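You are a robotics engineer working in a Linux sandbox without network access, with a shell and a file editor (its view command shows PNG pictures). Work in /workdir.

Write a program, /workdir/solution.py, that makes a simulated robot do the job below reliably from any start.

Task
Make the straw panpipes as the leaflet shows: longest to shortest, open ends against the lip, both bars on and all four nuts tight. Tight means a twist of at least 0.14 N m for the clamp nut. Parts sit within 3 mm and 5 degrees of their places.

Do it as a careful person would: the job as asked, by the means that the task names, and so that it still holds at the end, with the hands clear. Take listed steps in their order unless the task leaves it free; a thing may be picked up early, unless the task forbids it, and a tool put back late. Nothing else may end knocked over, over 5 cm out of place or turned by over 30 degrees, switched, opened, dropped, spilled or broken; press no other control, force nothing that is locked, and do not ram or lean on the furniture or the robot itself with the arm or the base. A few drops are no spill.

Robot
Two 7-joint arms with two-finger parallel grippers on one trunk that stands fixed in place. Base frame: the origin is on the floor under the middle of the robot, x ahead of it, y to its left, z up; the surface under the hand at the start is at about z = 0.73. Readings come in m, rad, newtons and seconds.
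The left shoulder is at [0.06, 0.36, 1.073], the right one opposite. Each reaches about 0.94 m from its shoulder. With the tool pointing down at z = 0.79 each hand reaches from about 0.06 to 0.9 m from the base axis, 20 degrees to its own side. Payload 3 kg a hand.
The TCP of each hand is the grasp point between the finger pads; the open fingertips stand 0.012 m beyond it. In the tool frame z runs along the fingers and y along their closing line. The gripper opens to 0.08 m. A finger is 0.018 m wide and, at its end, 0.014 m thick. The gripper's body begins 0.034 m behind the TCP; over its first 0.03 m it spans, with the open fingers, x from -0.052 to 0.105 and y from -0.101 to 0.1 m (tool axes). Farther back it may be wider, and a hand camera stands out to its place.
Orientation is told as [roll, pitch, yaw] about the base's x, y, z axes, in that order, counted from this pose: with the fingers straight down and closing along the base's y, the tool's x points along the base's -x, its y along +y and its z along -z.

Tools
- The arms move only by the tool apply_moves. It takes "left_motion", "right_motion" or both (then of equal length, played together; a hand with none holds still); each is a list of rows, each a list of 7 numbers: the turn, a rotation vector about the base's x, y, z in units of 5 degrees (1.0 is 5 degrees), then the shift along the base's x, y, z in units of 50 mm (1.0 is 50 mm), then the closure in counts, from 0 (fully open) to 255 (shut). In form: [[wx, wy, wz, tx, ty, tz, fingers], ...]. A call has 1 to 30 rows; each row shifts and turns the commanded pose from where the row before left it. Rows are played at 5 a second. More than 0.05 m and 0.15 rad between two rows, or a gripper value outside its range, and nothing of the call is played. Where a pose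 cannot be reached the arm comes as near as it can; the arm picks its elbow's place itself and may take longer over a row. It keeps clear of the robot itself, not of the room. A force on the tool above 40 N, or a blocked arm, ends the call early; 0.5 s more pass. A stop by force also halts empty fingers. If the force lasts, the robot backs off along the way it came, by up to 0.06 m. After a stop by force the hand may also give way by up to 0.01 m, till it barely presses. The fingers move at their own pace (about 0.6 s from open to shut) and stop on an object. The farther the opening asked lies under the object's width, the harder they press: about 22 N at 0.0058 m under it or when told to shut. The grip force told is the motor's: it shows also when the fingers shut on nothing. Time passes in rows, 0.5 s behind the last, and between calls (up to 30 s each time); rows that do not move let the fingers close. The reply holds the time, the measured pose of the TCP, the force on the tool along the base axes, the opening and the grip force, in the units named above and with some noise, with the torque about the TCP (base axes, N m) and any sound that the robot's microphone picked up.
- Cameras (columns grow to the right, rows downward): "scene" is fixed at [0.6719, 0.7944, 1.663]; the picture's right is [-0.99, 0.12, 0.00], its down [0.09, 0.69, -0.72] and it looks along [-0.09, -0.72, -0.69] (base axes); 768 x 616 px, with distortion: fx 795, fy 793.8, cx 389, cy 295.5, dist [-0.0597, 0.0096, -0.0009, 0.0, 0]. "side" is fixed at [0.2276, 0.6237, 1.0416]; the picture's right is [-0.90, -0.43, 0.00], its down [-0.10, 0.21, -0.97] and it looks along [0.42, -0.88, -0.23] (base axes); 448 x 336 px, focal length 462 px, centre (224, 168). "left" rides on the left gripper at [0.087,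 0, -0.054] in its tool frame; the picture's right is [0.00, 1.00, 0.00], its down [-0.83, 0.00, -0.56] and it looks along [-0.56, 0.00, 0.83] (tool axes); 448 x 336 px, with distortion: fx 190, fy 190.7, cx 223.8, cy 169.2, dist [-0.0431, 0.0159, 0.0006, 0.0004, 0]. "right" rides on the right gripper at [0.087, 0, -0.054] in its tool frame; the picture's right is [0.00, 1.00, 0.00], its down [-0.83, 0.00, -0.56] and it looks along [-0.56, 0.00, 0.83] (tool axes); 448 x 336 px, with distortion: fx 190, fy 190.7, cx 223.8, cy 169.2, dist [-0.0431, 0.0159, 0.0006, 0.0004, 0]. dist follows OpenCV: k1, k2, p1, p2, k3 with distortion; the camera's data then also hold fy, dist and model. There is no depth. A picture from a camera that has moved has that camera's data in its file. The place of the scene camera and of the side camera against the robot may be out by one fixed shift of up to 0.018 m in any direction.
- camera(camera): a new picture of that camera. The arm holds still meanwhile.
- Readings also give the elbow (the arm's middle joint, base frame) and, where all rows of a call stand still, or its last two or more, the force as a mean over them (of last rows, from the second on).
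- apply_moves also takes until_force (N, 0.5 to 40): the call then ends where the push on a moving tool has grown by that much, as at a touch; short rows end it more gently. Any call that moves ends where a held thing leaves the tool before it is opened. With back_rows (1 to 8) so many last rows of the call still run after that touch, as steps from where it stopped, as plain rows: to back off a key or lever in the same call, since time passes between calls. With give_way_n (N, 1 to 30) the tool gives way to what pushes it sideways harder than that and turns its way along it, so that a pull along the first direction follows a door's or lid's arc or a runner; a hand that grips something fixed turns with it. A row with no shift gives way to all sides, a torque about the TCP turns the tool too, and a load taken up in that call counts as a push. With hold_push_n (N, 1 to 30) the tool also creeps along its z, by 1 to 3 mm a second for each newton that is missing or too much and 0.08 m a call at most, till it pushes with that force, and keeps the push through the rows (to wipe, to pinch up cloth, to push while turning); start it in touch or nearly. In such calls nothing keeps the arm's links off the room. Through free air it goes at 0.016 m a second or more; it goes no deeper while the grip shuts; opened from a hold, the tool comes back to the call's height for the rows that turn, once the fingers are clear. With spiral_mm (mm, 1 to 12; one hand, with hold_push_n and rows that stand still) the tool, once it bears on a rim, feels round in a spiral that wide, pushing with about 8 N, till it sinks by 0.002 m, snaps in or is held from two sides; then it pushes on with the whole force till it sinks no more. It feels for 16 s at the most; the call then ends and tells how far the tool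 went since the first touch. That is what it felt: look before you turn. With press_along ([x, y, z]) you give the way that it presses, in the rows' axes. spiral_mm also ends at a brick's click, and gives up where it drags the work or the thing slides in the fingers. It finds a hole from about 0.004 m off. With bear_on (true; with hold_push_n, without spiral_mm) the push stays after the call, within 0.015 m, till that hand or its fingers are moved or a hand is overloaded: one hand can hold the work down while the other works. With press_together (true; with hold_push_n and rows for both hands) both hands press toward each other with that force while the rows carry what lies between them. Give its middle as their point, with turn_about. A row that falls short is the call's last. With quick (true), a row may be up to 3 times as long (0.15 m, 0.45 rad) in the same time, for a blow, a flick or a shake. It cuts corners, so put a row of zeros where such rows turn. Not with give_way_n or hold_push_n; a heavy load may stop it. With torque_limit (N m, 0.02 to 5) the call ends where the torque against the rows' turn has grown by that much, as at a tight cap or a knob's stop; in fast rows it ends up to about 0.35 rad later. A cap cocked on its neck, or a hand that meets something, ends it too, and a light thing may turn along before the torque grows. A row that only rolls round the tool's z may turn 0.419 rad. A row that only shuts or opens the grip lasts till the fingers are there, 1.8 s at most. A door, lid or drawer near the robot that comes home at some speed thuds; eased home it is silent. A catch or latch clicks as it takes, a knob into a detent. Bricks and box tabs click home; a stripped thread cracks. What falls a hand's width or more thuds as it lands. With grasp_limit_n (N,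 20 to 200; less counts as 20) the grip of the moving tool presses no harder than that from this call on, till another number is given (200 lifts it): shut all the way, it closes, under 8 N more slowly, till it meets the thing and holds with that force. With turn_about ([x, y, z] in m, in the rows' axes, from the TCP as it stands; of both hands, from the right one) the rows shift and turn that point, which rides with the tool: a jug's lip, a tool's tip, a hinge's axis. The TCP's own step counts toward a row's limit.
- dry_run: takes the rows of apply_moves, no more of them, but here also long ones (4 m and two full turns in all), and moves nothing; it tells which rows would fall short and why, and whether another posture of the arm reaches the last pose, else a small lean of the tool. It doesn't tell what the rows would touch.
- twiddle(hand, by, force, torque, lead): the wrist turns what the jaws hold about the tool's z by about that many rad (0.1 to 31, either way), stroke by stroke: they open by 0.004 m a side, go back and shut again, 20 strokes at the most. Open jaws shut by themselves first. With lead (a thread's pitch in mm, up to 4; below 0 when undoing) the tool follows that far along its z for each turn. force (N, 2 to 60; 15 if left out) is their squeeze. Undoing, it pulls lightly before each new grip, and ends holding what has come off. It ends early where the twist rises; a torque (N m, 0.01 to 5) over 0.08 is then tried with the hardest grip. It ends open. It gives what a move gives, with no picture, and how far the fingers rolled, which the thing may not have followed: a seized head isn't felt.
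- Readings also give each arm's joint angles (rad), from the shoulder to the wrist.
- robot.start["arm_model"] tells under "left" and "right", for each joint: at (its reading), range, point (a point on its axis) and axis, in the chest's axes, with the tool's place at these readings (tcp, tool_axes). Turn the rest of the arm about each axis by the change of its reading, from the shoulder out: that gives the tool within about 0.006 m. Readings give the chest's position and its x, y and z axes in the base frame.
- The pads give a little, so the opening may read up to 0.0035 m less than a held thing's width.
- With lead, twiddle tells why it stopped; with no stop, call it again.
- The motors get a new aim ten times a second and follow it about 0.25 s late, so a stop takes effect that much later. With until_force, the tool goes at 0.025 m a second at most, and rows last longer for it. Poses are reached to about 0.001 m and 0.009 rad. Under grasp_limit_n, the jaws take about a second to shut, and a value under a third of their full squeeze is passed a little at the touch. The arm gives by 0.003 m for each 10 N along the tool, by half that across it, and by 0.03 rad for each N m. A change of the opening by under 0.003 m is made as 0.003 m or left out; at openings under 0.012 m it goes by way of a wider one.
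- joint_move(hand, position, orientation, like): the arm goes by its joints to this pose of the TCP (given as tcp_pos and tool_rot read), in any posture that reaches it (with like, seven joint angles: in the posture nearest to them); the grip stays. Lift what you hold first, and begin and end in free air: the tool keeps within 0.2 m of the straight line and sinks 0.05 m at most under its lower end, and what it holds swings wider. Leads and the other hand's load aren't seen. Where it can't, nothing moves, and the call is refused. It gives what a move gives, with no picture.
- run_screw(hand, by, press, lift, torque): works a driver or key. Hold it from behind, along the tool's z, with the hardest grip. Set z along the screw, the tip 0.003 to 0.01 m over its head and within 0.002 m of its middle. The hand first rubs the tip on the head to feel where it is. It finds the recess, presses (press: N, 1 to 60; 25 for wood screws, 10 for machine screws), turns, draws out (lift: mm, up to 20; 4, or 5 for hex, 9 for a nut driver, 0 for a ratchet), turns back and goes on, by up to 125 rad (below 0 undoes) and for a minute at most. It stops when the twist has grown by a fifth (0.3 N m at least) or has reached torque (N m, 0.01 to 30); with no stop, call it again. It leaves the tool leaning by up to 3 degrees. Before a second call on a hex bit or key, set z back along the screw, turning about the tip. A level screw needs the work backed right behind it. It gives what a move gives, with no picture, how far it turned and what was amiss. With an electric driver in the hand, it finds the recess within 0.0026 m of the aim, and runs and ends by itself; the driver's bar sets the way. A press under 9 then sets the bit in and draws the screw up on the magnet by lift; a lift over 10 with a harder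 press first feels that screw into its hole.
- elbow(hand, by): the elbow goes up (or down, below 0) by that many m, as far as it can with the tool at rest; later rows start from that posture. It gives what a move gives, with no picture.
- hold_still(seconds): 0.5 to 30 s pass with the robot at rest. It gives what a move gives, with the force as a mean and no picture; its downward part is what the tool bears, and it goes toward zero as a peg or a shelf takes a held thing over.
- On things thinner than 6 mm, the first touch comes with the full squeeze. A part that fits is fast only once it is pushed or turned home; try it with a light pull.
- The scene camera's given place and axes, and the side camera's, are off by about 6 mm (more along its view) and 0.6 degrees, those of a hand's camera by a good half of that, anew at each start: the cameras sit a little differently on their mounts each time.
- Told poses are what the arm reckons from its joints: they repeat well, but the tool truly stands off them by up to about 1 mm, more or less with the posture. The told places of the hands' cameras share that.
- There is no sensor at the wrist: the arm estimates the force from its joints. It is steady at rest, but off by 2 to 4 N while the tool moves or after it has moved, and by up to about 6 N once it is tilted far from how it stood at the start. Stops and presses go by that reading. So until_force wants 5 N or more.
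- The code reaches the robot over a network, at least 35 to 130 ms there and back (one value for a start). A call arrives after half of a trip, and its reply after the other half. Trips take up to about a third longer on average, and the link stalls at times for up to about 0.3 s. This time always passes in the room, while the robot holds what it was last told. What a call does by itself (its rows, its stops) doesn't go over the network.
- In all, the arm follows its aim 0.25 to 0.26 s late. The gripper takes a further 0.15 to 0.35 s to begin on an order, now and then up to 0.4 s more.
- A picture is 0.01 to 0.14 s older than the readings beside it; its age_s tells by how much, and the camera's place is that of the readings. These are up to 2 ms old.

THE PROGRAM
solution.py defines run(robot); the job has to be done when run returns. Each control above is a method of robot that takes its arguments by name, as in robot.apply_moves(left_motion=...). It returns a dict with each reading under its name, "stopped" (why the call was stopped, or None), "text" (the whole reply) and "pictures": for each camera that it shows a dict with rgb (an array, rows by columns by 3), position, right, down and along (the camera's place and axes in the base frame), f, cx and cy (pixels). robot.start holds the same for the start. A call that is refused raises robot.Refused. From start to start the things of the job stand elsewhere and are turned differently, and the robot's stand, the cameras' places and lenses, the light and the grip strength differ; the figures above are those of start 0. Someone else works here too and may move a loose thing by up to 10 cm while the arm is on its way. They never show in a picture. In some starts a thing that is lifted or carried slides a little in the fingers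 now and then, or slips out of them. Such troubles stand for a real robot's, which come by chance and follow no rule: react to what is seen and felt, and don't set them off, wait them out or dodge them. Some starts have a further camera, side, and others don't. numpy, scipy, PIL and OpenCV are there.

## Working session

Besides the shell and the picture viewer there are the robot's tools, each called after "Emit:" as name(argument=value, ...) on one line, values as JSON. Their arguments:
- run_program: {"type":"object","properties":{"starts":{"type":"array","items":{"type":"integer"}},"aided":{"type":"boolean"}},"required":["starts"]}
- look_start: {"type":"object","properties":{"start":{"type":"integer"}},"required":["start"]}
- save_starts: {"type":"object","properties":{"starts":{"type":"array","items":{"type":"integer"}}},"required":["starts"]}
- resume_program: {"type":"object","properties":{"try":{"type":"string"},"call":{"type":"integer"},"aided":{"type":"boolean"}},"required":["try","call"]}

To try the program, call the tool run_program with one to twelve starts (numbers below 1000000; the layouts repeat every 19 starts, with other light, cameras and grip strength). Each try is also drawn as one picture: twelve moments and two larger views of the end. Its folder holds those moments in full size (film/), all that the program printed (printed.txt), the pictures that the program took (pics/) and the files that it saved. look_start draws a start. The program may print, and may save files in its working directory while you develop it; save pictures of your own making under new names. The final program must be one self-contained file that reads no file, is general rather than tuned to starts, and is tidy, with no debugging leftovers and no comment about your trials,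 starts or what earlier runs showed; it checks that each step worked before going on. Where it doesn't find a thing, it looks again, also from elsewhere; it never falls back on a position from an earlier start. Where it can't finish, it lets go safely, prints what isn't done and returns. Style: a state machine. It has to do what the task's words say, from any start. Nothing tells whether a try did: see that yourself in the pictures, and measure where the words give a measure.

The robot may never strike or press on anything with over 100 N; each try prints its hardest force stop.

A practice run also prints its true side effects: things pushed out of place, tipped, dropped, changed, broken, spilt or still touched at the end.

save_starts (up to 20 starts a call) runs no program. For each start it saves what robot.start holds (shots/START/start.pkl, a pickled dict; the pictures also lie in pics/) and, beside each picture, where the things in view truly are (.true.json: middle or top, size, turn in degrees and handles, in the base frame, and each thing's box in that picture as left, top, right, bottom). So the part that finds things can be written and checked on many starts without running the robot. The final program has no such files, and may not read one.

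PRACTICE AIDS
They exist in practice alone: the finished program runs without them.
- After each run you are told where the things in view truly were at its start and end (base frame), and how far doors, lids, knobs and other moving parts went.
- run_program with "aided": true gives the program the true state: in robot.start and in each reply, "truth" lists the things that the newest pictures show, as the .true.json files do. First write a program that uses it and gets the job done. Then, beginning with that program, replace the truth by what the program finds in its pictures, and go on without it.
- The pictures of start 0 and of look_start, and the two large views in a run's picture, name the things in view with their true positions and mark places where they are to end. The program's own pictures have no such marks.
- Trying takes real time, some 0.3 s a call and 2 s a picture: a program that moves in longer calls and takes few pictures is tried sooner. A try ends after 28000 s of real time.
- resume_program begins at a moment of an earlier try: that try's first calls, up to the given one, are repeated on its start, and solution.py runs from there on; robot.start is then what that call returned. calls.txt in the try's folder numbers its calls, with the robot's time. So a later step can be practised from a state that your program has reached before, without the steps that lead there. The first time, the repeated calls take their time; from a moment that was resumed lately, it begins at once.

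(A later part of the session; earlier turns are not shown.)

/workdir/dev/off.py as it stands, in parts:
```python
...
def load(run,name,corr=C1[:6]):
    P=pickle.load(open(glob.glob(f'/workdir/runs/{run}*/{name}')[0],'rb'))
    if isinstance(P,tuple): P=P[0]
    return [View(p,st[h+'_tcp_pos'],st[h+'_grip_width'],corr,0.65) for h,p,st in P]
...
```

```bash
        arm.go(raised(arm.pose, 0.05), settle=0)
        self.overviews = []

    # ------------------------------------------------------------------------------------------ looking

    def view_of(self, target, distance):
        """A view of a place by the arm that gets closest to it."""
        def stand(arm):
            poses = [arm.pose_to_see(target, distance, pitch * DEG, arm.heading(target) / 2) for pitch in (20, 10, 0)]
            return next((pose for pose in poses if arm.reaches(pose)), poses[-1])

        self.use(next((arm for arm in self.by_preference() if arm.reaches(stand(arm))),
                      min(self.arms, key=lambda arm: np.linalg.norm(target - arm.shoulder))))
        self.travel(self.arm.within_reach(stand(self.arm)), OPEN)
        return self.arm.look()

    def search(self, spot, places):
        """Yields what spot(view) finds: in the overviews at hand, and then in new ones of the given places."""
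        for view in reversed(self.overviews):
            yield from spot(view)
        self.overviews = self.overviews[-1:] if self.straws_laid < 11 else []
        for x, y in places + [(0.05, 0.0), (-0.17, -0.18), (-0.17, 0.18), (0.1, -0.48), (0.1, 0.48), (0.2, 0.0)]:
            self.overviews.append(self.view_of(place(self.first_place, [x, y, 0]), 0.32))
            yield from spot(self.overviews[-1])

    def off_the_print(self, points):
        """Which points lie neither on the leaflet, nor on the labels, nor on the straws that are laid."""
        first, here = local(self.first_place, points), local(self.frame, points)
        leaflet = (first[..., 0] > LEAFLET_X) & (np.abs(first[..., 1]) < LEAFLET_HALF_WIDTH + 0.2 * first[..., 0] - 0.04)
        taken = leaflet | ((np.abs(here[..., 0]) < 0.014) & (np.abs(here[..., 1]) < 0.135))
        for y, length in zip(SLOT_Y[:self.straws_laid], STRAW_LENGTHS):
            taken |= (np.abs(here[..., 1] - y) < 0.011) & (here[..., 0] > 0) & (here[..., 0] < LIP_X + length + 0.005)
        return ~taken

    def track_frame(self, view):
        """Takes the frame's pose from the labels in a view, if they are where they should be."""
        found = locate_frame(view, self.frame)
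        if found:
            self.frame = found[0]
        return found is not None

    def look_at_frame(self):
        """Takes a view of the whole frame and finds it there, searching farther off if it has moved."""
        arm = self.arm
        for back, height in ((0, 0), (0.06, 0.1)):
            self.travel(arm.within_reach(np.r_[place(self.frame, [0.11 - back, 0, 0.145 + height]), 10 * DEG,
                                               self.frame[3]]), None if arm.holds_something else OPEN)
            view = arm.look()
            for reach, turn in ((0.025, 8 * DEG), (0.15, 30 * DEG)):
                pose, count = match_labels(view, self.frame, reach, turn)
                found = locate_frame(view, pose, loose=True) if count > 3.5 else None
                if found:
                    self.frame = found[0]
                    if height == 0:
                        return view
                    break
        raise Hitch("the frame is not where it was")

    def calibrate_camera(self):
        """Finds how the working arm's camera sits on its mount, from the letters as seen from several sides."""
        arm, sightings, woods = self.arm, [], []
        for y, distance, pitch, yaw in ((0, 0.23, 20, 0), (0.05, 0.16, 0, -45), (0.05, 0.16, 0, 45), (0.05, 0.16, 0, 90),
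                                        (0.05, 0.16, 10, 135), (-0.05, 0.2, 0, -90), (0.05, 0.15, 0, 0)):
            target = place(self.frame, [0.01, arm.side * y, 0])
            pose = arm.within_reach(arm.pose_to_see(target, distance, pitch * DEG, self.frame[3] - arm.side * yaw * DEG))
            if not self.can(arm, pose):
                continue
            self.travel(pose, OPEN)
            view = arm.look()
            found = locate_frame(view, self.frame, 0.02)
            if found:
                sightings.append((view, *found[1:]))
                corners = place(self.frame, grid(span(0.004, 0.001), [-0.148, -0.143, 0.143, 0.148]))
                woods += list(view.at(view.hsv, corners[view.sees(corners)])[:, 1]) if view.sees(corners).any() else []
        if len(sightings) < 3:
            raise Hitch(f"the {arm.name} camera sees too few letters")
        correction, frame, scatter = calibrate(sightings, self.frame)
        if scatter > 0.8:
            raise Hitch(f"the views of the {arm.name} camera do not agree")
        arm.correction, arm.calibrated, self.frame = correction, True, frame
        arm.wood = float(np.clip(np.median(woods), 0.5, 0.68)) if woods else arm.wood

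    # ------------------------------------------------------------------------------------------ states: the frame

    def find_frame(self):
        for arm in self.arms[::-1]:
            self.use(arm)
        for x, y in ((0.65, -0.2), (0.65, 0.15), (0.5, -0.45), (0.45, 0.0)):
            guess = np.array([x, y, TABLE_Z + PLATE, 0.0])
            pose, count = match_labels(self.view_of(guess[:3], 0.33), guess, 0.25, 40 * DEG)
            if count > 5:
                self.frame = self.first_place = pose
                self.use(min(self.arms, key=lambda arm: np.linalg.norm(pose[:3] - arm.shoulder)))
                self.first_place = self.frame.copy()
                self.home = np.r_[place(self.frame, [-self.DRAW_IN, 0, 0]), self.frame[3]]
                return self.inspect
        raise GiveUp("the frame is nowhere to be seen")

    def inspect(self):
        """Looks at the frame and chooses the first step that is not done."""
        self.use(min(self.arms, key=lambda arm: np.linalg.norm(self.frame[:3] - arm.shoulder)))
        view = self.look_at_frame()
        if not self.bars_on and not self.bar_astray:
            for number in range(11):
                self.straws_laid, self.part = number, number
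                self.gap = gap_to_lip(view, self.frame, number)
                if self.gap is None:
                    too_far = number == 0 and local(self.home, self.frame[:3])[0] > 0.008
                    return self.draw_frame_in if too_far and self.tries["draw in",] < 3 else self.fetch_straw
                if abs(self.gap) > 0.0012 + 0.0003 * self.tries["seat", number]:
                    return self.seat_straw
            self.straws_laid = 11
        for name in BARS:
            if name not in self.bars_on:
                self.part = name
                if not bar_is_on(view, self.frame, name):
                    return self.fetch_bar
                self.bars_on.append(name)
                self.bar_astray = False
        middle = STUDS.mean(0)
        drift = np.linalg.norm((place(self.frame, middle) - place(self.home, middle))[:2])
        if (drift > 0.008 or abs(wrap(self.frame[3] - self.home[3])) > 2.5 * DEG) and self.tries["square",] < self.TRIES:
            return self.square_frame
        for stud in range(4):
            self.part = stud
            if self.turned[stud] is None:
                return self.fetch_nut
            if not self.tight[stud]:
                return self.run_nut_down
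        return self.finish

    def recover(self):
        """After a hitch: puts what the hand still holds on the bare table and gets the hand clear."""
        arm = self.arm
        if arm.holds_something and self.held is not None:
            self.put_down(np.r_[self.bare_table() + 0.017 * UP, 0, self.home[3] + 70 * DEG], 0.035)
        elif arm.opening == SHUT:
            arm.grip(float(arm.read("grip_width")) + 0.006)
        self.held, self.overviews = None, []
        arm.follow([raised(arm.pose, max(TRAVEL_Z - arm.pose[2], 0))])
        return self.find_frame if self.home is None else self.inspect

    def draw_frame_in(self):
        """Hooks the open fingers behind the front rail and draws the frame away from the leaflet."""
        self.count("draw in")
        arm = self.arm
        hook = arm.wound(np.r_[place(self.frame, [0.05, 0.012, 0.0145]), 0, self.frame[3]])
        way = np.r_[(local(self.home, self.frame[:3])[0] + 0.0035) * direction(self.frame[3]), 0, 0]
        self.travel(raised(hook, 0.035), OPEN)
        arm.go(hook, step=0.005, until_force=9)
        arm.push(hook - way, step=0.004, until_force=15)
        arm.go(hook - 0.92 * way, raised(hook - 0.92 * way, 0.04), step=0.02, settle=0)
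        self.frame[:3] -= 0.92 * way[:3]
        return self.inspect

    def square_frame(self):
        """Takes the frame by its front bar and slides it back to its working place."""
        self.count("square")
        arm, handle = self.arm, np.r_[STUDS[list(BARS["white"])].mean(0) + (BAR_Z + 0.005) * UP]
        here, there = (arm.wound(np.r_[place(pose, handle), 0, pose[3] + 90 * DEG]) for pose in (self.frame, self.home))
        self.travel(raised(here, 0.03), 0.026)
        arm.go(here, step=0.005, until_force=9)
        arm.grip(SHUT, grasp_limit_n=200)
        arm.push(*np.linspace(here, np.r_[there[:2], here[2], there[3:]], 9)[1:], step=0.005, until_force=15)
        arm.grip(0.026)
        arm.go(raised(arm.pose, 0.04), settle=0)
        self.frame = np.r_[self.home[:2], self.frame[2], self.home[3]]
        return self.inspect

    def finish(self):
        self.park()
        return None

    # ------------------------------------------------------------------------------------------ states: straws

    def straw_release(self, number):
        """Where a straw is let go: just over its notches and a little short of the lip."""
        return seat_of_straw(self.frame, number) + np.r_[0.004 * direction(self.frame[3]) + 0.0115 * UP, 0, 0]

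    def plan_straw(self, straw, number, grip):
        """The hand and pose to take a straw with; it leans no more than its reach calls for."""
        plans = []
        for lean in np.array([0, -5, -10, -15]) * DEG:
            pitch = np.clip(lean - straw[4], -15 * DEG, 25 * DEG)
            pose = np.r_[point_on(straw, grip) + (tip_drop(pitch + straw[4]) - 0.004) * UP, pitch, straw[3]]
            release = pose_to_bring(straw, pose, self.straw_release(number))
            for arm in self.by_preference():
                if self.can(arm, pose):
                    plans.append(Grasp(arm, arm.wound(pose), self.can(arm, release) and abs(release[3]) < 17 * DEG))
        return max(plans, key=lambda plan: plan.direct, default=None)

    def fetch_straw(self):
        number = self.part
        grip = min(self.STRAW_GRIP + 0.014 * (self.count("straw", number) // 2), STRAW_LENGTHS[number] - 0.02)

        def spot(view):
            rough = spot_straw(view, number, self.off_the_print)
            return [] if rough is None else [rough]

        for rough in self.search(spot, [(0.02, -0.3), (0.02, 0.31)]):
            straw, plan = self.close_look_at_straw(rough, number, grip)
            if plan:
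                break
        else:
            raise Hitch(f"the {NOTES[number]} straw is nowhere within reach")
        self.use(plan.arm)
        self.travel(raised(plan.pose, 0.022), 0.026)
        self.pick(plan.pose, 0.026, 2 * STRAW_RADIUS, 20)
        self.held = (straw, plan.pose)
        return self.lay_straw if plan.direct else self.set_straw_aside

    def close_look_at_straw(self, rough, number, grip):
        """Measures a straw from beside and from over it; gives its pose and how to take it."""
        plan = self.plan_straw(rough, number, grip)
        if plan is None:
            return None, None
        self.use(plan.arm)
        aside = direction(rough[3] + np.pi / 2)
        aside *= 0.075 * np.sign((self.arm.shoulder - rough[:3]) @ aside)
        self.travel(self.arm.within_reach(plan.pose + np.r_[aside + 0.16 * UP, 0, 0]), OPEN)
        beside = self.arm.look()
        rough = spot_straw(beside, number, self.off_the_print)
        plan = None if rough is None else self.plan_straw(rough, number, grip)
        if plan is None:
            return None, None
        self.use(plan.arm)
        self.travel(raised(plan.pose, 0.066), 0.05)
        straw = measure_straw([beside, self.arm.look()], rough, number)
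        return straw, None if straw is None else self.plan_straw(straw, number, grip)

    def set_straw_aside(self):
        """Lays the straw level on the bare table, where either hand can take it afresh."""
        goal = np.r_[self.bare_table(-0.085) + (STRAW_RADIUS + 0.001) * UP, self.home[3] - 55 * DEG, 0.0]
        pose = pose_to_bring(*self.held, goal)
        pose[3] = np.clip(pose[3], -15 * DEG, 25 * DEG)
        pose[2] = max(pose[2], TABLE_Z + 0.002 + tip_drop(pose[3]))
        self.put_down(pose, 0.02)
        self.held = None
        return self.fetch_straw

    def lay_straw(self):
        arm, number = self.arm, self.part
        hover = raised(pose_to_bring(*self.held, self.straw_release(number)), 0.035)
        self.travel(hover)
        view = arm.look()
        if not self.track_frame(view):
            self.look_at_frame()
            self.count("lay", number)
            return self.lay_straw
        now = np.r_[arm.tcp, arm.pose[3:]]
        expected = carried(*self.held, now)
        straw = measure_held_straw(view, expected, number) if arm.holds_something else None
        if straw is None:
            raise Hitch("the straw is not in the fingers as it was")
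        straw[3] = expected[3]
        straw[4] = straw[4] if abs(straw[4]) > 2 * DEG else 0.0
        release = pose_to_bring(straw, now, self.straw_release(number))
        release[2] = max(release[2], self.frame[2] + STRAW_Z + STRAW_RADIUS + 0.0015 + tip_drop(release[3]))
        self.held = (straw, now)
        if abs(release[3]) > 19 * DEG or not self.can(arm, release):
            return self.set_straw_aside
        arm.go(raised(release, 0.012), settle=0)
        arm.go(release, step=0.004, until_force=9)
        arm.grip(0.017)
        self.held, self.gap = None, 0.004
        return self.seat_straw

    def seat_straw(self):
        """Presses the shut fingertips on the straw and strokes it up to the lip, or back off the lip's top."""
        number = self.part
        deeper = 0.0005 * min(self.count("seat", number), 3)
        top = place(self.frame, [LIP_X + 0.043, SLOT_Y[number], STRAW_Z + STRAW_RADIUS])
        touches = [(arm, np.r_[top + tip_drop(pitch) * UP, pitch, self.frame[3]])
                   for pitch in np.array([0, -5, -10, -15]) * DEG for arm in self.arms if arm is self.arm]
        arm, touch = next((pair for pair in touches if pair[0].reaches(pair[1])), touches[-1])
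        way = np.r_[(self.gap + np.copysign(0.002, self.gap)) * direction(self.frame[3]), 0, 0]
        if np.linalg.norm(arm.tcp - touch[:3]) > 0.02:
            self.travel(raised(touch, 0.02), SHUT)
        arm.go(raised(touch, 0.006), step=0.01, settle=0)
        arm.grip(SHUT)
        pressed = raised(touch, -0.0023 - deeper)
        arm.push(pressed, pressed, pressed - way, step=0.002)
        arm.go(raised(touch - way, 0.02), step=0.012, settle=0)
        return self.inspect

    # ------------------------------------------------------------------------------------------ states: bars

    def plan_bar(self, bar):
        pose = np.r_[point_on(bar, self.BAR_GRIP) + 0.004 * UP, np.clip(-bar[4], -12 * DEG, 12 * DEG), bar[3]]
        release = pose_to_bring(bar, pose, seat_of_bar(self.frame, self.part))
        plans = [Grasp(arm, arm.wound(pose), self.can(arm, release)) for arm in self.by_preference()
                 if self.can(arm, pose)]
        return max(plans, key=lambda plan: plan.direct, default=None)

    def fetch_bar(self):
        name = self.part
        self.count("bar", name)
        self.overviews = []

        def spot(view):
            rough = spot_bar(view, name, lambda points: local(self.first_place, points)[..., 0] < LEAFLET_X)
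            if rough is None:
                return []
            return [rough, np.r_[point_on(rough, hole_distance(name)), rough[3] - np.pi, 0.0]]

        for rough in self.search(spot, [(-0.1, 0.0)]):
            plan = self.plan_bar(rough)
            if plan is None:
                continue
            self.use(plan.arm)
            views = []
            for back in (0.07, 0.02):
                self.travel(raised(plan.pose, 0.065) - np.r_[back * direction(rough[3]), 0, 0], 0.05)
                views.append(self.arm.look())
            bar = measure_bar(views, rough)
            plan = None if bar is None else self.plan_bar(bar)
            if plan:
                break
        else:
            raise Hitch(f"the {name} bar is nowhere within reach")
        self.use(plan.arm)
        self.travel(raised(plan.pose, 0.022), 0.029)
        self.pick(plan.pose, 0.029, BAR_WIDTH, 200)
        self.held, self.bar_astray = (bar, plan.pose), True
        on_frame = local(self.frame, point_on(bar, np.array([0.0, hole_distance(name)])))[:, 0].max() > 0.01
        return self.lay_bar if plan.direct and (self.bars_on or not on_frame) else self.set_bar_aside

    def set_bar_aside(self):
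        """Lays the bar on the bare table, so that the straws can be checked before it is taken afresh."""
        yaw = self.home[3] + 90 * DEG
        goal = np.r_[self.bare_table() - 0.2 * direction(yaw) + (BAR_HEIGHT + 0.001) * UP, yaw, 0.0]
        pose = pose_to_bring(*self.held, goal)
        pose[3] = np.clip(pose[3], -15 * DEG, 25 * DEG)
        pose[2] = max(pose[2], TABLE_Z + 0.002 + tip_drop(pose[3]))
        self.put_down(pose, 0.026)
        self.held, self.bar_astray = None, False
        return self.inspect

    def check_held_bar(self):
        """Takes the bar's place in the fingers, and the frame's, from a new view. Returns the bar's pose."""
        arm = self.arm
        view, now = arm.look(), np.r_[arm.tcp, arm.pose[3:]]
        bar = measure_held_bar(view, carried(*self.held, now)) if arm.holds_something else None
        if bar is None:
            raise Hitch("the bar is not in the fingers as it was")
        self.held = (bar, now)
        if not self.track_frame(view):
            raise Hitch("the frame is not where it was")
        return bar

    def lay_bar(self):
        """Brings the holes over the studs and lowers the bar; lets go only once it is seen to be down on both."""
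        arm, name = self.arm, self.part
        over = STUD_Z - BAR_Z + BAR_HEIGHT + 0.005
        self.travel(raised(pose_to_bring(*self.held, seat_of_bar(self.frame, name)), over + 0.003))
        for swing in np.array([0, 0.4, -0.4, 0.8, -0.8]) * DEG:
            self.check_held_bar()
            seat = seat_of_bar(self.frame, name)
            release = raised(pose_to_bring(*self.held, seat + [0, 0, 0, swing, 0]), 0.001)
            if abs(release[3]) > 15 * DEG:
                return self.set_bar_aside
            release[2] = max(release[2], seat[2] - BAR_HEIGHT + 0.0015 + tip_drop(release[3]))
            arm.go(raised(release, over))
            arm.follow([release], step=0.003, until_force=7)
            bar = self.check_held_bar()
            if (point_on(bar, np.array([0.0, hole_distance(name)]))[:, 2] < seat[2] + 0.012).all():
                arm.grip(0.025)
                arm.go(raised(arm.pose, 0.045), step=0.02, settle=0)
                self.held = None
                return self.inspect
            arm.go(raised(release, over + 0.003), step=0.015)
        return self.set_bar_aside

    # ------------------------------------------------------------------------------------------ states: nuts

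    def nut_grip(self, middle, pitch, yaw):
        """The pose that has a nut between the pads, with the fingertips just over what it lies on."""
        depth = (tip_drop(pitch) + 0.002 - NUT_HEIGHT / 2) / np.cos(pitch)
        return np.r_[middle - depth * tool_axes(pitch, yaw)[:, 2], pitch, yaw]

    def nut_on_stud(self, stud):
        return place(self.frame, STUDS[stud] + (NUT_Z - NUT_HEIGHT / 2) * UP)

    def upright_grip(self, arm, middle, pitch):
        """A grip on a nut from the side of the arm's shoulder, or None."""
        poses = [self.nut_grip(middle, pitch, arm.heading(middle) + swing * DEG) for swing in (0, 15, -15, 30, -30)]
        return next((pose for pose in poses if self.can(arm, pose)), None)

    def plan_nut(self, nut, stud):
        """The hand and pose to take a nut with. One on its rim is gripped across its round, to be tipped."""
        plans = []
        if nut_tilt(nut) > 55 * DEG:
            for lean in np.array([0, 5, 10, 15, 20, 25, 30, 35]) * DEG:
                for quarter in range(4):
                    yaw = bearing(nut_axis(nut)) + quarter * np.pi / 2
                    for arm in self.by_preference():
                        pitch = lean if np.cos(yaw - arm.heading(nut)) < 0 else -lean
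                        pose = self.nut_grip(nut[:3], pitch, yaw)
                        if pitch > -17 * DEG and self.can(arm, pose):
                            plans.append((quarter % 2, Grasp(arm, arm.wound(pose), False)))
            return min(plans, key=lambda plan: plan[0], default=(None, None))[1]
        for pitch in np.array([0, -5, -10, -15, -20]) * DEG:
            for arm in self.by_preference():
                pose = self.upright_grip(arm, nut[:3], pitch)
                if pose is not None:
                    onward = self.upright_grip(arm, self.nut_on_stud(stud), pitch) is not None
                    plans.append(Grasp(arm, pose, onward and nut_tilt(nut) < 4 * DEG and pitch > -17 * DEG))
        return max(plans, key=lambda plan: plan.direct, default=None)

    def free_for_nuts(self, points):
        allowed = self.off_the_print(points) & (np.abs(local(self.first_place, points)[..., 1]) < 0.52)
        for stud, turned in enumerate(self.turned):
            if turned is not None:
                allowed &= np.linalg.norm((points - self.nut_on_stud(stud))[..., :2], axis=-1) > 0.04
        return allowed

    def fetch_nut(self):
        stud = self.part
        self.count("nut", stud)
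        side = np.sign(STUDS[stud, 1])

        def spot(view):
            return sorted(spot_nuts(view, self.free_for_nuts), key=lambda point: point[0])

        aside, self.overviews = self.bare_table(), []
        candidates = [aside + NUT_HEIGHT / 2 * UP] if self.tries.pop(("nut aside",), 0) else []
        for rough in chain(candidates, self.search(spot, [(0.14, 0.29 * side), (0.14, -0.29 * side)])):
            nut = self.close_look_at_nut(rough)
            plan = None if nut is None else self.plan_nut(nut, stud)
            if plan:
                break
        else:
            raise Hitch("no loose nut is within reach")
        if self.has_caught(nut, stud):
            self.turned[stud] = 0.0
            return self.inspect
        self.use(plan.arm)
        pose = raised(plan.pose, 0.002 if 4 * DEG < nut_tilt(nut) < 55 * DEG else 0)
        self.travel(raised(pose, 0.022), 0.034)
        across_faces = abs(nut_axis(nut) @ tool_axes(*pose[3:])[:, 1]) > 0.7
        gripped = self.pick(pose, 0.034, NUT_HEIGHT if across_faces else 0.022, 200)
        offset = (nut[:3] - gripped[:3]) @ tool_axes(*pose[3:]) * [1, 0, 1]
        self.held = (offset, nut_tilt(nut) > 55 * DEG and not across_faces)
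        return self.start_nut if plan.direct else self.set_nut_aside

    def close_look_at_nut(self, rough):
        views = []
        self.use(next((arm for arm in self.by_preference() if np.linalg.norm((rough - arm.shoulder)[:2]) < 0.8),
                      min(self.arms, key=lambda arm: np.linalg.norm(rough - arm.shoulder))))
        arm = self.arm
        for swing in (35, -35):
            poses = [arm.pose_to_see(rough, distance, pitch * DEG, arm.heading(rough) + swing * DEG)
                     for distance, pitch in ((0.14, 0), (0.17, -10), (0.21, -10), (0.26, -10))]
            self.travel(next((pose for pose in poses if self.can(arm, pose)), arm.within_reach(poses[-1])), OPEN)
            views.append(arm.look())
        return measure_nut(views, rough)

    def has_caught(self, nut, stud):
        off = nut[:3] - self.nut_on_stud(stud)
        return np.linalg.norm(off[:2]) < 0.003 and off[2] < 0.002 and nut_tilt(nut) < 5 * DEG

    def set_nut_aside(self):
        """Sets the nut on the bare table; one that stood on its rim is tipped so far that it falls on its face."""
        arm, (offset, tip_over) = self.arm, self.held
        pitch, height = arm.pose[3], NUT_HEIGHT / 2 + 0.002
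        if tip_over:
            pitch, height = (pitch + 50 * DEG if pitch < 5 * DEG else pitch - 50 * DEG), 0.0145
        turn = tool_axes(pitch, self.home[3])
        pose = np.r_[self.bare_table() + height * UP - turn @ offset, pitch, self.home[3]]
        lowest = min((HAND_CORNERS @ turn.T)[:, 2].min() - 0.003, -tip_drop(pitch) - 0.0015)
        pose[2] = max(pose[2], TABLE_Z - lowest)
        self.put_down(pose, 0.034)
        self.held = None
        self.tries["nut aside",] = 1
        return self.fetch_nut

    def start_nut(self):
        """Sets the nut over its stud, feeling round for the hole if it stays on top."""
        arm, stud, offset = self.arm, self.part, self.held[0]
        pitch = arm.pose[3]
        view = self.look_at_frame()
        expected = np.r_[view.tcp + view.tool @ offset, (arm.pose[3] - pitch) * direction(arm.pose[4] + np.pi / 2)[:2]]
        nut, share = fit_outline([view], nut_outline, expected, [0.001, 0.001, 0.001, 0.05, 0.05])
        if not arm.holds_something:
            raise Hitch("the nut is not in the fingers")
        pose = self.upright_grip(arm, self.nut_on_stud(stud), pitch)
        if pose is None or share < 0.5 or np.linalg.norm((nut - expected) * [1, 1, 1, 0.015, 0.015]) > 0.0018:
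            arm.go(np.r_[arm.pose[:3], pitch, arm.pose[4]])
            return self.set_nut_aside
        axes = tool_axes(*pose[3:])
        pose[:3] = self.nut_on_stud(stud) - axes @ offset - 0.0007 * UP
        self.travel(raised(pose, 0.02))
        for hop in ((0, 0), (1, 0), (-1, 0), (0, 1), (0, -1), (1, 1), (-1, 1), (1, -1), (-1, -1), (2, 0), (-2, 0)):
            down = pose + np.r_[spin(pose[4]) @ [*hop, 0] * 0.0016, 0, 0]
            arm.go(raised(arm.pose, max(down[2] + 0.009 - arm.pose[2], 0)), raised(down, 0.009), step=0.006)
            arm.push(down, step=0.002)
            if arm.tcp[2] < down[2] + 0.0025:
                break
        else:
            arm.go(raised(pose, 0.03))
            return self.set_nut_aside
        self.held = None
        arm.grip(0.03)
        return self.check_nut

    def see_nut_on_stud(self, stud):
        """Measures the nut between the open fingers from two sides."""
        arm, views = self.arm, []
        for swing in (-35, 35):
            arm.go(np.r_[arm.pose[:4], arm.heading(arm.pose) + swing * DEG])
            views.append(arm.look())
        guess = np.r_[self.nut_on_stud(stud) - THREAD_PITCH * (self.turned[stud] or 0) / (2 * np.pi) * UP, 0, 0]
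        nut, share = fit_outline(views, nut_outline, guess, [0.002, 0.002, 0.002, 0.1, 0.1], (6, 3, 1.5))
        return nut if share > 0.5 else None

    def check_nut(self):
        nut = self.see_nut_on_stud(self.part)
        if nut is None or not self.has_caught(nut, self.part):
            raise Hitch("the nut has not caught the thread")
        self.turned[self.part] = 0.0
        return self.run_nut_down

    def go_round_nut(self, stud):
        """Brings the open fingers round a nut on its stud. Returns the first and the last yaw of a stroke."""
        middle = self.nut_on_stud(stud)
        middle[2] = self.frame[2] + BAR_Z + 0.005
        for pitch in np.array([0, 0, -8, -12, -16]) * DEG:
            for arm in self.by_preference():
                centre = np.r_[middle + tip_drop(pitch) * UP, pitch, 0.0]
                for mean, half in ((arm.middle_yaw(middle), 2.5), (arm.heading(middle), 0.75)):
                    if all(self.can(arm, centre + [0, 0, 0, 0, yaw]) for yaw in mean + span(half, half / 8)):
                        if arm is not self.arm or np.linalg.norm(arm.tcp - centre[:3]) > 0.01:
                            self.use(arm)
                            self.look_at_frame()
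                            centre[:2] = self.nut_on_stud(stud)[:2]
                            self.travel(raised(centre, 0.03) + [0, 0, 0, 0, arm.heading(middle)], 0.03)
                        arm.go(np.r_[centre[:4], arm.pose[4]], step=0.005, until_force=9)
                        nut = self.see_nut_on_stud(stud)
                        if nut is None:
                            raise Hitch("the nut is not on its stud")
                        centre[:2] = nut[:2]
                        return centre, mean + half, mean - half
        raise GiveUp(f"the {STUD_NAMES[stud]} stud is out of reach")

    def run_nut_down(self):
        """Turns the nut in long strokes till it is just short of the bar."""
        stud = self.part
        self.count("run down", stud)
        centre, first, last = self.go_round_nut(stud)
        arm = self.arm
        arm.opening = 0.028
        arm.go(np.r_[centre[:4], arm.pose[4]])
        while self.turned[stud] < THREAD_TURN - 1.5:
            stroke = min(first - last, THREAD_TURN - 1.4 - self.turned[stud])
            arm.turn(first - arm.pose[4])
            arm.grip(SHUT, grasp_limit_n=200)
            if not 0.018 < arm.read("grip_width") < 0.0235:
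                raise Hitch("the nut is not between the fingers")
            self.turned[stud] += stroke
            arm.turn(-stroke)
            arm.grip(0.028)
        return self.tighten_nut

    def tighten_nut(self):
        """Twists the nut in small steps, bearing down on it, till the whole frame turns along with it."""
        arm, stud = self.arm, self.part
        heading, rest = arm.heading(arm.pose), arm.pose.copy()
        for _ in range(10):
            arm.go(np.r_[rest[:4], heading + 0.75])
            arm.grip(SHUT, grasp_limit_n=200)
            arm.push(raised(arm.pose, -0.0025), step=0.002)
            before, turned = frame_yaw(arm.look(), self.frame), 0.0
            while turned < 1.5 * DEG and arm.pose[4] > heading - 0.7:
                arm.turn(-0.07)
                turned = before - frame_yaw(arm.look(), self.frame)
            twist = arm.twist()
            arm.grip(0.028)
            twist -= arm.twist()
            if turned >= 1.5 * DEG or twist > 1.5 * TIGHT:
                self.tight[stud] = True
                stud_place = place(self.frame, STUDS[stud])
                self.frame = np.r_[stud_place - spin(self.frame[3] - turned) @ STUDS[stud], self.frame[3] - turned]
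                print(f"The {STUD_NAMES[stud]} nut is tight; {twist:.2f} N m stayed on the hand.")
                return self.inspect
        raise Hitch("the nut does not come tight")


def run(robot):
    Job(robot).run()
E
python3 - <<'E'
s=open('/workdir/src/a_base.py').read()
s=s.replace("from collections import Counter, namedtuple\n","from collections import Counter, namedtuple\nfrom itertools import chain\n")
s=s.replace('''def locate_frame(view, guess, reach=0.015, turn=0.0):
    """The frame's pose near a guess, with the numbers and pixels of its letters; None if too few are seen."""
    pose, count = match_labels(view, guess, reach, turn)''','''def locate_frame(view, guess, reach=0.015, loose=False):
    """The frame's pose near a guess, with the numbers and pixels of its letters; None if too few are seen.

    The guess's yaw is taken as nearly right, unless it is called loose."""
    pose, count = match_labels(view, guess, reach, 0.0)''').replace("wrap(v[2] - guess[3]) / 0.003]","wrap(v[2] - guess[3]) / (0.1 if loose else 0.002)]")
open('/workdir/src/a_base.py','w').write(s)
E
cat > dev/hooks.py <<'E'


# ======== DEV HOOKS (not part of the final program) ========
import pickle, time, traceback, os
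np.set_printoptions(precision=4, suppress=True, linewidth=200)
DEV = dict(calls=0, views=[], truth=None, snaps={}, t=0)
class _Robot:
    def __init__(s, r): s.r = r; s.start = r.start; s.Refused = r.Refused
    def __getattr__(s, k):
        f = getattr(s.r, k)
        def call(**a):
            o = f(**a); DEV['calls'] += 1
            if 't' in o: DEV['t'] = o['t']
            if o.get('truth'): DEV['truth'] = o['truth']
            if o.get('stopped'): print('   STOP', DEV['calls'], o['stopped'])
            for l in o['text'].split('\n'):
                if 'sound' in l or 'heard' in l: print('   SOUND', DEV['calls'], l[:150])
            return o
        return call
_look = Arm.look
def look(s):
    pic = s.robot.camera(camera=s.name)["pictures"][s.name]
    a = (dict(pic), s.tcp, float(s.read("grip_width")), s.correction.copy(), s.wood)
    v = View(*a); v.n = DEV['calls']
    b = dict(pic); b.pop('rgb'); DEV['views'].append((DEV['calls'], s.name, b, *a[1:], DEV['job'].frame if DEV['job'].frame is None else DEV['job'].frame.copy(), DEV['state'], DEV['job'].part, DEV['truth'], s.reply.get(s.name + '_torque'), s.reply.get(s.name + '_contact_force')))
    return v
Arm.look = look
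def _fmt(o):
    if isinstance(o, np.ndarray): return str(np.round(o * 1000, 1).tolist())
    if isinstance(o, (tuple, list)): return '(' + ' '.join(_fmt(x) for x in o) + ')'
    if isinstance(o, (float, np.floating)): return '%.1f' % (o * 1000)
    return str(o)
def _logged(name):
    f = globals()[name]
    def g(*a, **k):
        o = f(*a, **k); print('    ', DEV['calls'], name, _fmt(o)[:150]); return o
    globals()[name] = g
for _n in LOG: _logged(_n)
def _state(name):
    f = getattr(Job, name)
    def g(s):
        DEV['state'] = name
        d = {k: v for k, v in s.__dict__.items() if k not in ('arms', 'arm', 'overviews')}
        DEV['snaps'][DEV['calls']] = pickle.dumps((name, d, [{k: v for k, v in a.__dict__.items() if k not in ('robot', 'reply')} for a in s.arms], s.arm and s.arm.name))
        print('[%d t=%.0f] %s %s %s' % (DEV['calls'], DEV['t'], name, s.part, s.arm and s.arm.name), _fmt(s.frame) if name in ('fetch_straw', 'fetch_bar', 'fetch_nut', 'finish', 'square_frame') else '')
        if name in STOP_AT and (STOP_AT[name] is None or STOP_AT[name] == s.part): return None
        return f(s)
    g.__name__ = name; setattr(Job, name, g)
for _n in 'find_frame inspect recover draw_frame_in square_frame finish fetch_straw set_straw_aside lay_straw seat_straw fetch_bar set_bar_aside lay_bar fetch_nut set_nut_aside start_nut check_nut run_nut_down tighten_nut'.split():
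    if hasattr(Job, _n): _state(_n)
def run(robot):
    r = _Robot(robot)
    try:
        if RESUME:
            name, d, arms, cur = pickle.loads(pickle.load(open(RESUME[0], 'rb'))[RESUME[1]])
            DEV['calls'] = RESUME[1]
            st = dict(pickle.load(open('/workdir/shots/0/start.pkl', 'rb'))); st.update(r.hold_still(seconds=0.5)); r.start = st
            j = Job(r); j.__dict__.update(d)
            for a, x in zip(j.arms, arms):
                a.__dict__.update(x)
                if a.name == cur: j.arm = a
            j.find_frame = getattr(j, name)
        else: j = Job(r)
        DEV['job'] = j
        j.run()
    except Exception: traceback.print_exc(); print(traceback.format_exc())
    finally:
        pickle.dump(DEV['views'], open('views.pkl', 'wb')); pickle.dump(DEV['snaps'], open('snaps.pkl', 'wb'))
        print('calls', DEV['calls'], 't', DEV['t'])
E
cat > dev/build.py <<'E'
"""build.py final | build.py [stop=state[:part]] [resume=RUN:CALL] [log=a,b]"""
import sys,glob
src=''.join(open(f).read() for f in sorted(glob.glob('/workdir/src/*.py')))
if sys.argv[1:]!=['final']:
    o=dict(a.split('=') for a in sys.argv[1:]); stop={}
    for s in filter(None,o.get('stop','').split(',')):
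        n,_,p=s.partition(':'); stop[n]=None if not p else (int(p) if p.isdigit() else p)
    res=None
    if 'resume' in o:
        r,c=o['resume'].split(':'); res=(glob.glob(f'/workdir/runs/{r}*')[0]+'/snaps.pkl',int(c))
    log=o.get('log','calibrate,measure_straw,measure_held_straw,measure_bar,measure_held_bar,measure_nut').split(',')
    src+=f'\n\nSTOP_AT={stop!r}\nRESUME={res!r}\nLOG={[l for l in log if l]!r}\n'+open('/workdir/dev/hooks.py').read()
compile(src,'solution.py','exec'); open('/workdir/solution.py','w').write(src); print(len(src.split('\n')),'lines')
E
python3 dev/build.py stop=fetch_straw:3 log=calibrate,spot_straw,measure_straw,measure_held_straw,gap_to_lip; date
```

```text
1627 lines
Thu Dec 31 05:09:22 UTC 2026
```

Emit:
run_program(starts=[0], aided=true)

```text
start 0: the program ran to its end; ended at 217 s after 178 calls; force stops 3, the hardest at 147 N; side effects: none; picture: runs/018_start0/film.png
truly, at the start (base frame, m): panpipe frame middle [0.724, -0.22, 0.752], turned -90.0 degrees; long straw pipe middle [0.652, -0.478, 0.75], turned -89.0 degrees; long straw pipe middle [0.643, 0.121, 0.75], turned -90.0 degrees; long straw pipe middle [0.631, -0.605, 0.75], turned -89.0 degrees; long straw pipe middle [0.628, 0.205, 0.75], turned -90.0 degrees; long straw pipe middle [0.619, 0.037, 0.75], turned -90.0 degrees; long straw pipe middle [0.608, -0.521, 0.749], turned -89.0 degrees; long straw pipe middle [0.604, -0.005, 0.75], turned -90.0 degrees; short straw pipe middle [0.6, 0.163, 0.75], turned -90.0 degrees; short straw pipe middle [0.592, -0.563, 0.75], turned -89.0 degrees; short straw pipe middle [0.589, 0.079, 0.75], turned -90.0 degrees; short straw pipe middle [0.583, -0.437, 0.75], turned -89.0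 degrees; clamp bar middle [0.541, -0.22, 0.748], turned -88.0 degrees; clamp bar middle [0.585, -0.219, 0.748], turned -88.0 degrees; clamp nut middle [0.798, 0.025, 0.743], turned -90.0 degrees; clamp nut middle [0.824, -0.501, 0.738], turned -47.0 degrees
truly, at the end (base frame, m): panpipe frame middle [0.679, -0.22, 0.752], turned -90.0 degrees; long straw pipe middle [0.405, -0.09, 0.736], turned -20.0 degrees; long straw pipe middle [0.643, 0.121, 0.75], turned -90.0 degrees; long straw pipe middle [0.631, -0.605, 0.75], turned -89.0 degrees; long straw pipe middle [0.628, 0.205, 0.75], turned -90.0 degrees; long straw pipe middle [0.619, 0.037, 0.75], turned -90.0 degrees; long straw pipe middle [0.609, -0.521, 0.749], turned -89.0 degrees; long straw pipe middle [0.604, -0.005, 0.75], turned -90.0 degrees; short straw pipe middle [0.6, 0.163, 0.75], turned -90.0 degrees; short straw pipe middle [0.592, -0.563, 0.75], turned -89.0 degrees; short straw pipe middle [0.589, 0.079, 0.75], turned -90.0 degrees; short straw pipe middle [0.583, -0.437, 0.75], turned -89.0 degrees; clamp bar middle [0.522, -0.22, 0.748], turned -90.0 degrees; clamp bar middle [0.565, -0.219, 0.748], turned -90.0 degrees; clamp nut middle [0.798, 0.025, 0.743], turned -90.0 degrees; clamp nut middle [0.824, -0.501, 0.738], turned -47.0 degrees
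_straw: the right hand was stopped: stopped in row 4 (right hand): the force on the tool passed its limit at 147 N (the readings are from after the stop); the commanded pose is now the measured one
[68 t=91] recover 0 right 
[69 t=92] inspect 0 right 
     71 gap_to_lip None
[71 t=94] fetch_straw 0 right [587.7, -219.8, 736.0, 4.7]
     73 spot_straw None
     75 spot_straw [581.5, -101.1, 746.0, 9.2, 0.0]
     77 spot_straw [578.6, -100.1, 746.0, 8.0, 0.0]
     79 measure_straw [575.3, -99.9, 746.3, 5.4, 7.5]
   STOP 80 stopped in row 4 (right hand): the force on the tool passed its limit at 141 N (the readings are from after the stop); the commanded pose is now the measured one
fetch_straw: the right hand was stopped: stopped in row 4 (right hand): the force on the tool passed its limit at 141 N (the readings are from after the stop); the commanded pose is now the measured one
[80 t=107] recover 0 right 
[81 t=108] inspect 0 right 
     83 gap_to_lip None
[83 t=109] fetch_straw 0 right [587.4, -219.2, 736.0, 3.1]
     85 spot_straw None
     87 spot_straw [582.5, -100.6, 746.0, 6.4, 0.0]
     89 spot_straw [580.4, -99.1, 746.0, 4.5, 0.0]
     91 measure_straw [577.4, -99.3, 746.0, 4.1, 8.3]
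[96 t=128] lay_straw 0 right 
     98 measure_held_straw [631.8, -99.4, 797.2, -4.2, 17.3]
[101 t=133] seat_straw 0 right 
[105 t=138] inspect 0 right 
     107 gap_to_lip None
[107 t=140] fetch_straw 0 right [587.8, -219.8, 736.0, 4.0]
     107 spot_straw [582.5, -100.6, 746.0, 6.4, 0.0]
     109 spot_straw [581.5, -99.7, 746.0, 6.1, 0.0]
     111 measure_straw [576.6, -99.6, 746.1, 3.6, 7.8]
[116 t=150] lay_straw 0 right 
     118 measure_held_straw [632.6, -99.3, 795.5, -5.9, 2.3]
[121 t=156] seat_straw 0 right 
[125 t=161] inspect 0 right 
     127 gap_to_lip None
[127 t=163] fetch_straw 0 right [587.7, -220.0, 736.0, 4.4]
     127 spot_straw [582.5, -100.6, 746.0, 6.4, 0.0]
     129 spot_straw [584.7, -99.5, 746.0, 7.0, 0.0]
     131 measure_straw [578.9, -99.9, 747.4, 5.9, 4.2]
[136 t=173] lay_straw 0 right 
[140 t=176] lay_straw 0 right 
[144 t=180] lay_straw 0 right 
[148 t=184] lay_straw 0 right 
[152 t=188] lay_straw 0 right 
[156 t=191] lay_straw 0 right 
[160 t=195] lay_straw 0 right 
[164 t=199] lay_straw 0 right 
[168 t=203] lay_straw 0 right 
Giving up: too many tries (lay, 0).
[172 t=206] recover 0 right 
Not done: 11 straws, the white bar, the black bar, the rear left nut, the front left nut, the rear right nut, the front right nut.
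calls 178 t 217.4
```

```bash
cd /workdir; wc -l src/*; head -62 runs/018_start0/printed.txt | cut -c1-170; sed -n 44,52p runs/018_start0/calls.txt | cut -c1-200; python3 - <<'E'
import pickle,numpy as np
np.set_printoptions(precision=4,suppress=True)
for v in pickle.load(open('/workdir/runs/018_start0/views.pkl','rb'))[8:26]: print(v[0],v[3],np.array(v[2]['along']),v[8])
E
```

```text
  393 src/a_base.py
  311 src/b_parts.py
  137 src/d_arm.py
  711 src/e_job.py
 1552 total
[0 t=0] find_frame None None 
     15 calibrate ([-2.1, 2.3, -1.1, -0.3, -2.9, -6.3] [632.3, -220.3, 736.0, 2.8] 112.7)
[15 t=22] inspect None right 
     17 gap_to_lip None
[17 t=24] draw_frame_in 0 right 
[21 t=33] inspect 0 right 
     23 gap_to_lip None
[23 t=34] fetch_straw 0 right [587.9, -220.6, 736.0, 2.0]
     25 spot_straw [542.2, -480.6, 746.0, 15.1, 0.0]
     27 spot_straw [542.4, -481.6, 746.0, 13.4, 0.0]
     29 measure_straw [541.7, -480.7, 749.4, 15.9, -1.4]
[34 t=48] lay_straw 0 right 
     36 measure_held_straw [605.8, -100.1, 795.5, -1.3, -7.7]
[39 t=54] seat_straw 0 right 
[43 t=60] inspect 0 right 
     45 gap_to_lip None
[45 t=62] fetch_straw 0 right [587.6, -220.1, 736.0, 3.2]
     45 spot_straw [542.2, -480.6, 746.0, 15.1, 0.0]
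     47 spot_straw None
     49 spot_straw None
     51 spot_straw [584.3, -101.3, 746.0, 5.9, 0.0]
     53 spot_straw [581.6, -100.2, 746.0, 6.5, 0.0]
     55 measure_straw [578.9, -100.0, 745.8, 3.5, 11.6]
   STOP 56 stopped in row 3 (right hand): the force on the tool passed its limit at 109 N (the readings are from after the stop); the commanded pose is now the measured o
fetch_straw: the right hand was stopped: stopped in row 3 (right hand): the force on the tool passed its limit at 109 N (the readings are from after the stop); the comman
[56 t=76] recover 0 right 
[57 t=77] inspect 0 right 
     59 gap_to_lip None
[59 t=78] fetch_straw 0 right [587.5, -219.8, 736.0, 3.3]
     61 spot_straw None
     63 spot_straw [580.1, -101.1, 746.0, 6.3, 0.0]
     65 spot_straw [582.7, -99.7, 746.0, 7.4, 0.0]
     67 measure_straw [575.0, -100.3, 747.6, 6.4, 7.2]
   STOP 68 stopped in row 4 (right hand): the force on the tool passed its limit at 147 N (the readings are from after the stop); the commanded pose is now the measured o
fetch_straw: the right hand was stopped: stopped in row 4 (right hand): the force on the tool passed its limit at 147 N (the readings are from after the stop); the comman
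[68 t=91] recover 0 right 
[69 t=92] inspect 0 right 
     71 gap_to_lip None
[71 t=94] fetch_straw 0 right [587.7, -219.8, 736.0, 4.7]
     73 spot_straw None
     75 spot_straw [581.5, -101.1, 746.0, 9.2, 0.0]
     77 spot_straw [578.6, -100.1, 746.0, 8.0, 0.0]
     79 measure_straw [575.3, -99.9, 746.3, 5.4, 7.5]
   STOP 80 stopped in row 4 (right hand): the force on the tool passed its limit at 141 N (the readings are from after the stop); the commanded pose is now the measured o
fetch_straw: the right hand was stopped: stopped in row 4 (right hand): the force on the tool passed its limit at 141 N (the readings are from after the stop); the comman
[80 t=107] recover 0 right 
[81 t=108] inspect 0 right 
     83 gap_to_lip None
[83 t=109] fetch_straw 0 right [587.4, -219.2, 736.0, 3.1]
     85 spot_straw None
     87 spot_straw [582.5, -100.6, 746.0, 6.4, 0.0]
     89 spot_straw [580.4, -99.1, 746.0, 4.5, 0.0]
     91 measure_straw [577.4, -99.3, 746.0, 4.1, 8.3]
[96 t=128] lay_straw 0 right 
     98 measure_held_straw [631.8, -99.4, 797.2, -4.2, 17.3]
[101 t=133] seat_straw 0 right 
[105 t=138] inspect 0 right 
     107 gap_to_lip None
[107 t=140] fetch_straw 0 right [587.8, -219.8, 736.0, 4.0]
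     107 spot_straw [582.5, -100.6, 746.0, 6.4, 0.0]
     109 spot_straw [581.5, -99.7, 746.0, 6.1, 0.0]
     111 measure_straw [576.6, -99.6, 746.1, 3.6, 7.8]
44 62.1 s apply_moves
45 62.2 s camera
46 64.4 s apply_moves
47 64.5 s camera
48 66.2 s apply_moves
49 66.3 s camera
50 70.2 s apply_moves
51 70.2 s camera
52 72.7 s apply_moves
23 [ 0.6976 -0.2208  0.882 ] [ 0.4104 -0.0001 -0.9119] inspect
25 [ 0.6382 -0.5183  0.9657] [ 0.244  -0.0313 -0.9693] fetch_straw
27 [ 0.5799 -0.4041  0.9139] [ 0.5638  0.0099 -0.8259] fetch_straw
29 [ 0.5818 -0.4824  0.8194] [ 0.5632  0.0099 -0.8263] fetch_straw
36 [ 0.6465 -0.1     0.803 ] [ 0.5638  0.0019 -0.826 ] lay_straw
45 [ 0.6979 -0.2196  0.8814] [ 0.4114  0.0012 -0.9115] inspect
47 [ 0.5803 -0.4054  0.9142] [ 0.5603  0.0079 -0.8282] fetch_straw
49 [ 0.6379 -0.5184  0.9655] [ 0.242  -0.0295 -0.9699] fetch_straw
51 [0.6002 0.0727 0.9594] [ 0.3888  0.1324 -0.9117] fetch_straw
53 [ 0.6246 -0.1761  0.9144] [ 0.5636  0.006  -0.826 ] fetch_straw
55 [ 0.6206 -0.0994  0.8208] [ 0.563   0.0007 -0.8264] fetch_straw
59 [ 0.6974 -0.2203  0.8809] [ 0.4049 -0.0021 -0.9144] inspect
61 [ 0.638  -0.5185  0.9656] [ 0.2368 -0.0331 -0.971 ] fetch_straw
63 [0.5991 0.0721 0.9596] [ 0.3853  0.1278 -0.9138] fetch_straw
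65 [ 0.6331 -0.1756  0.9141] [ 0.5617  0.0012 -0.8274] fetch_straw
67 [ 0.6355 -0.0985  0.8199] [ 0.5613  0.0012 -0.8276] fetch_straw
71 [ 0.6982 -0.2189  0.8814] [ 0.4102 -0.0001 -0.912 ] inspect
73 [ 0.6378 -0.518   0.9662] [ 0.2383 -0.034  -0.9706] fetch_straw
```

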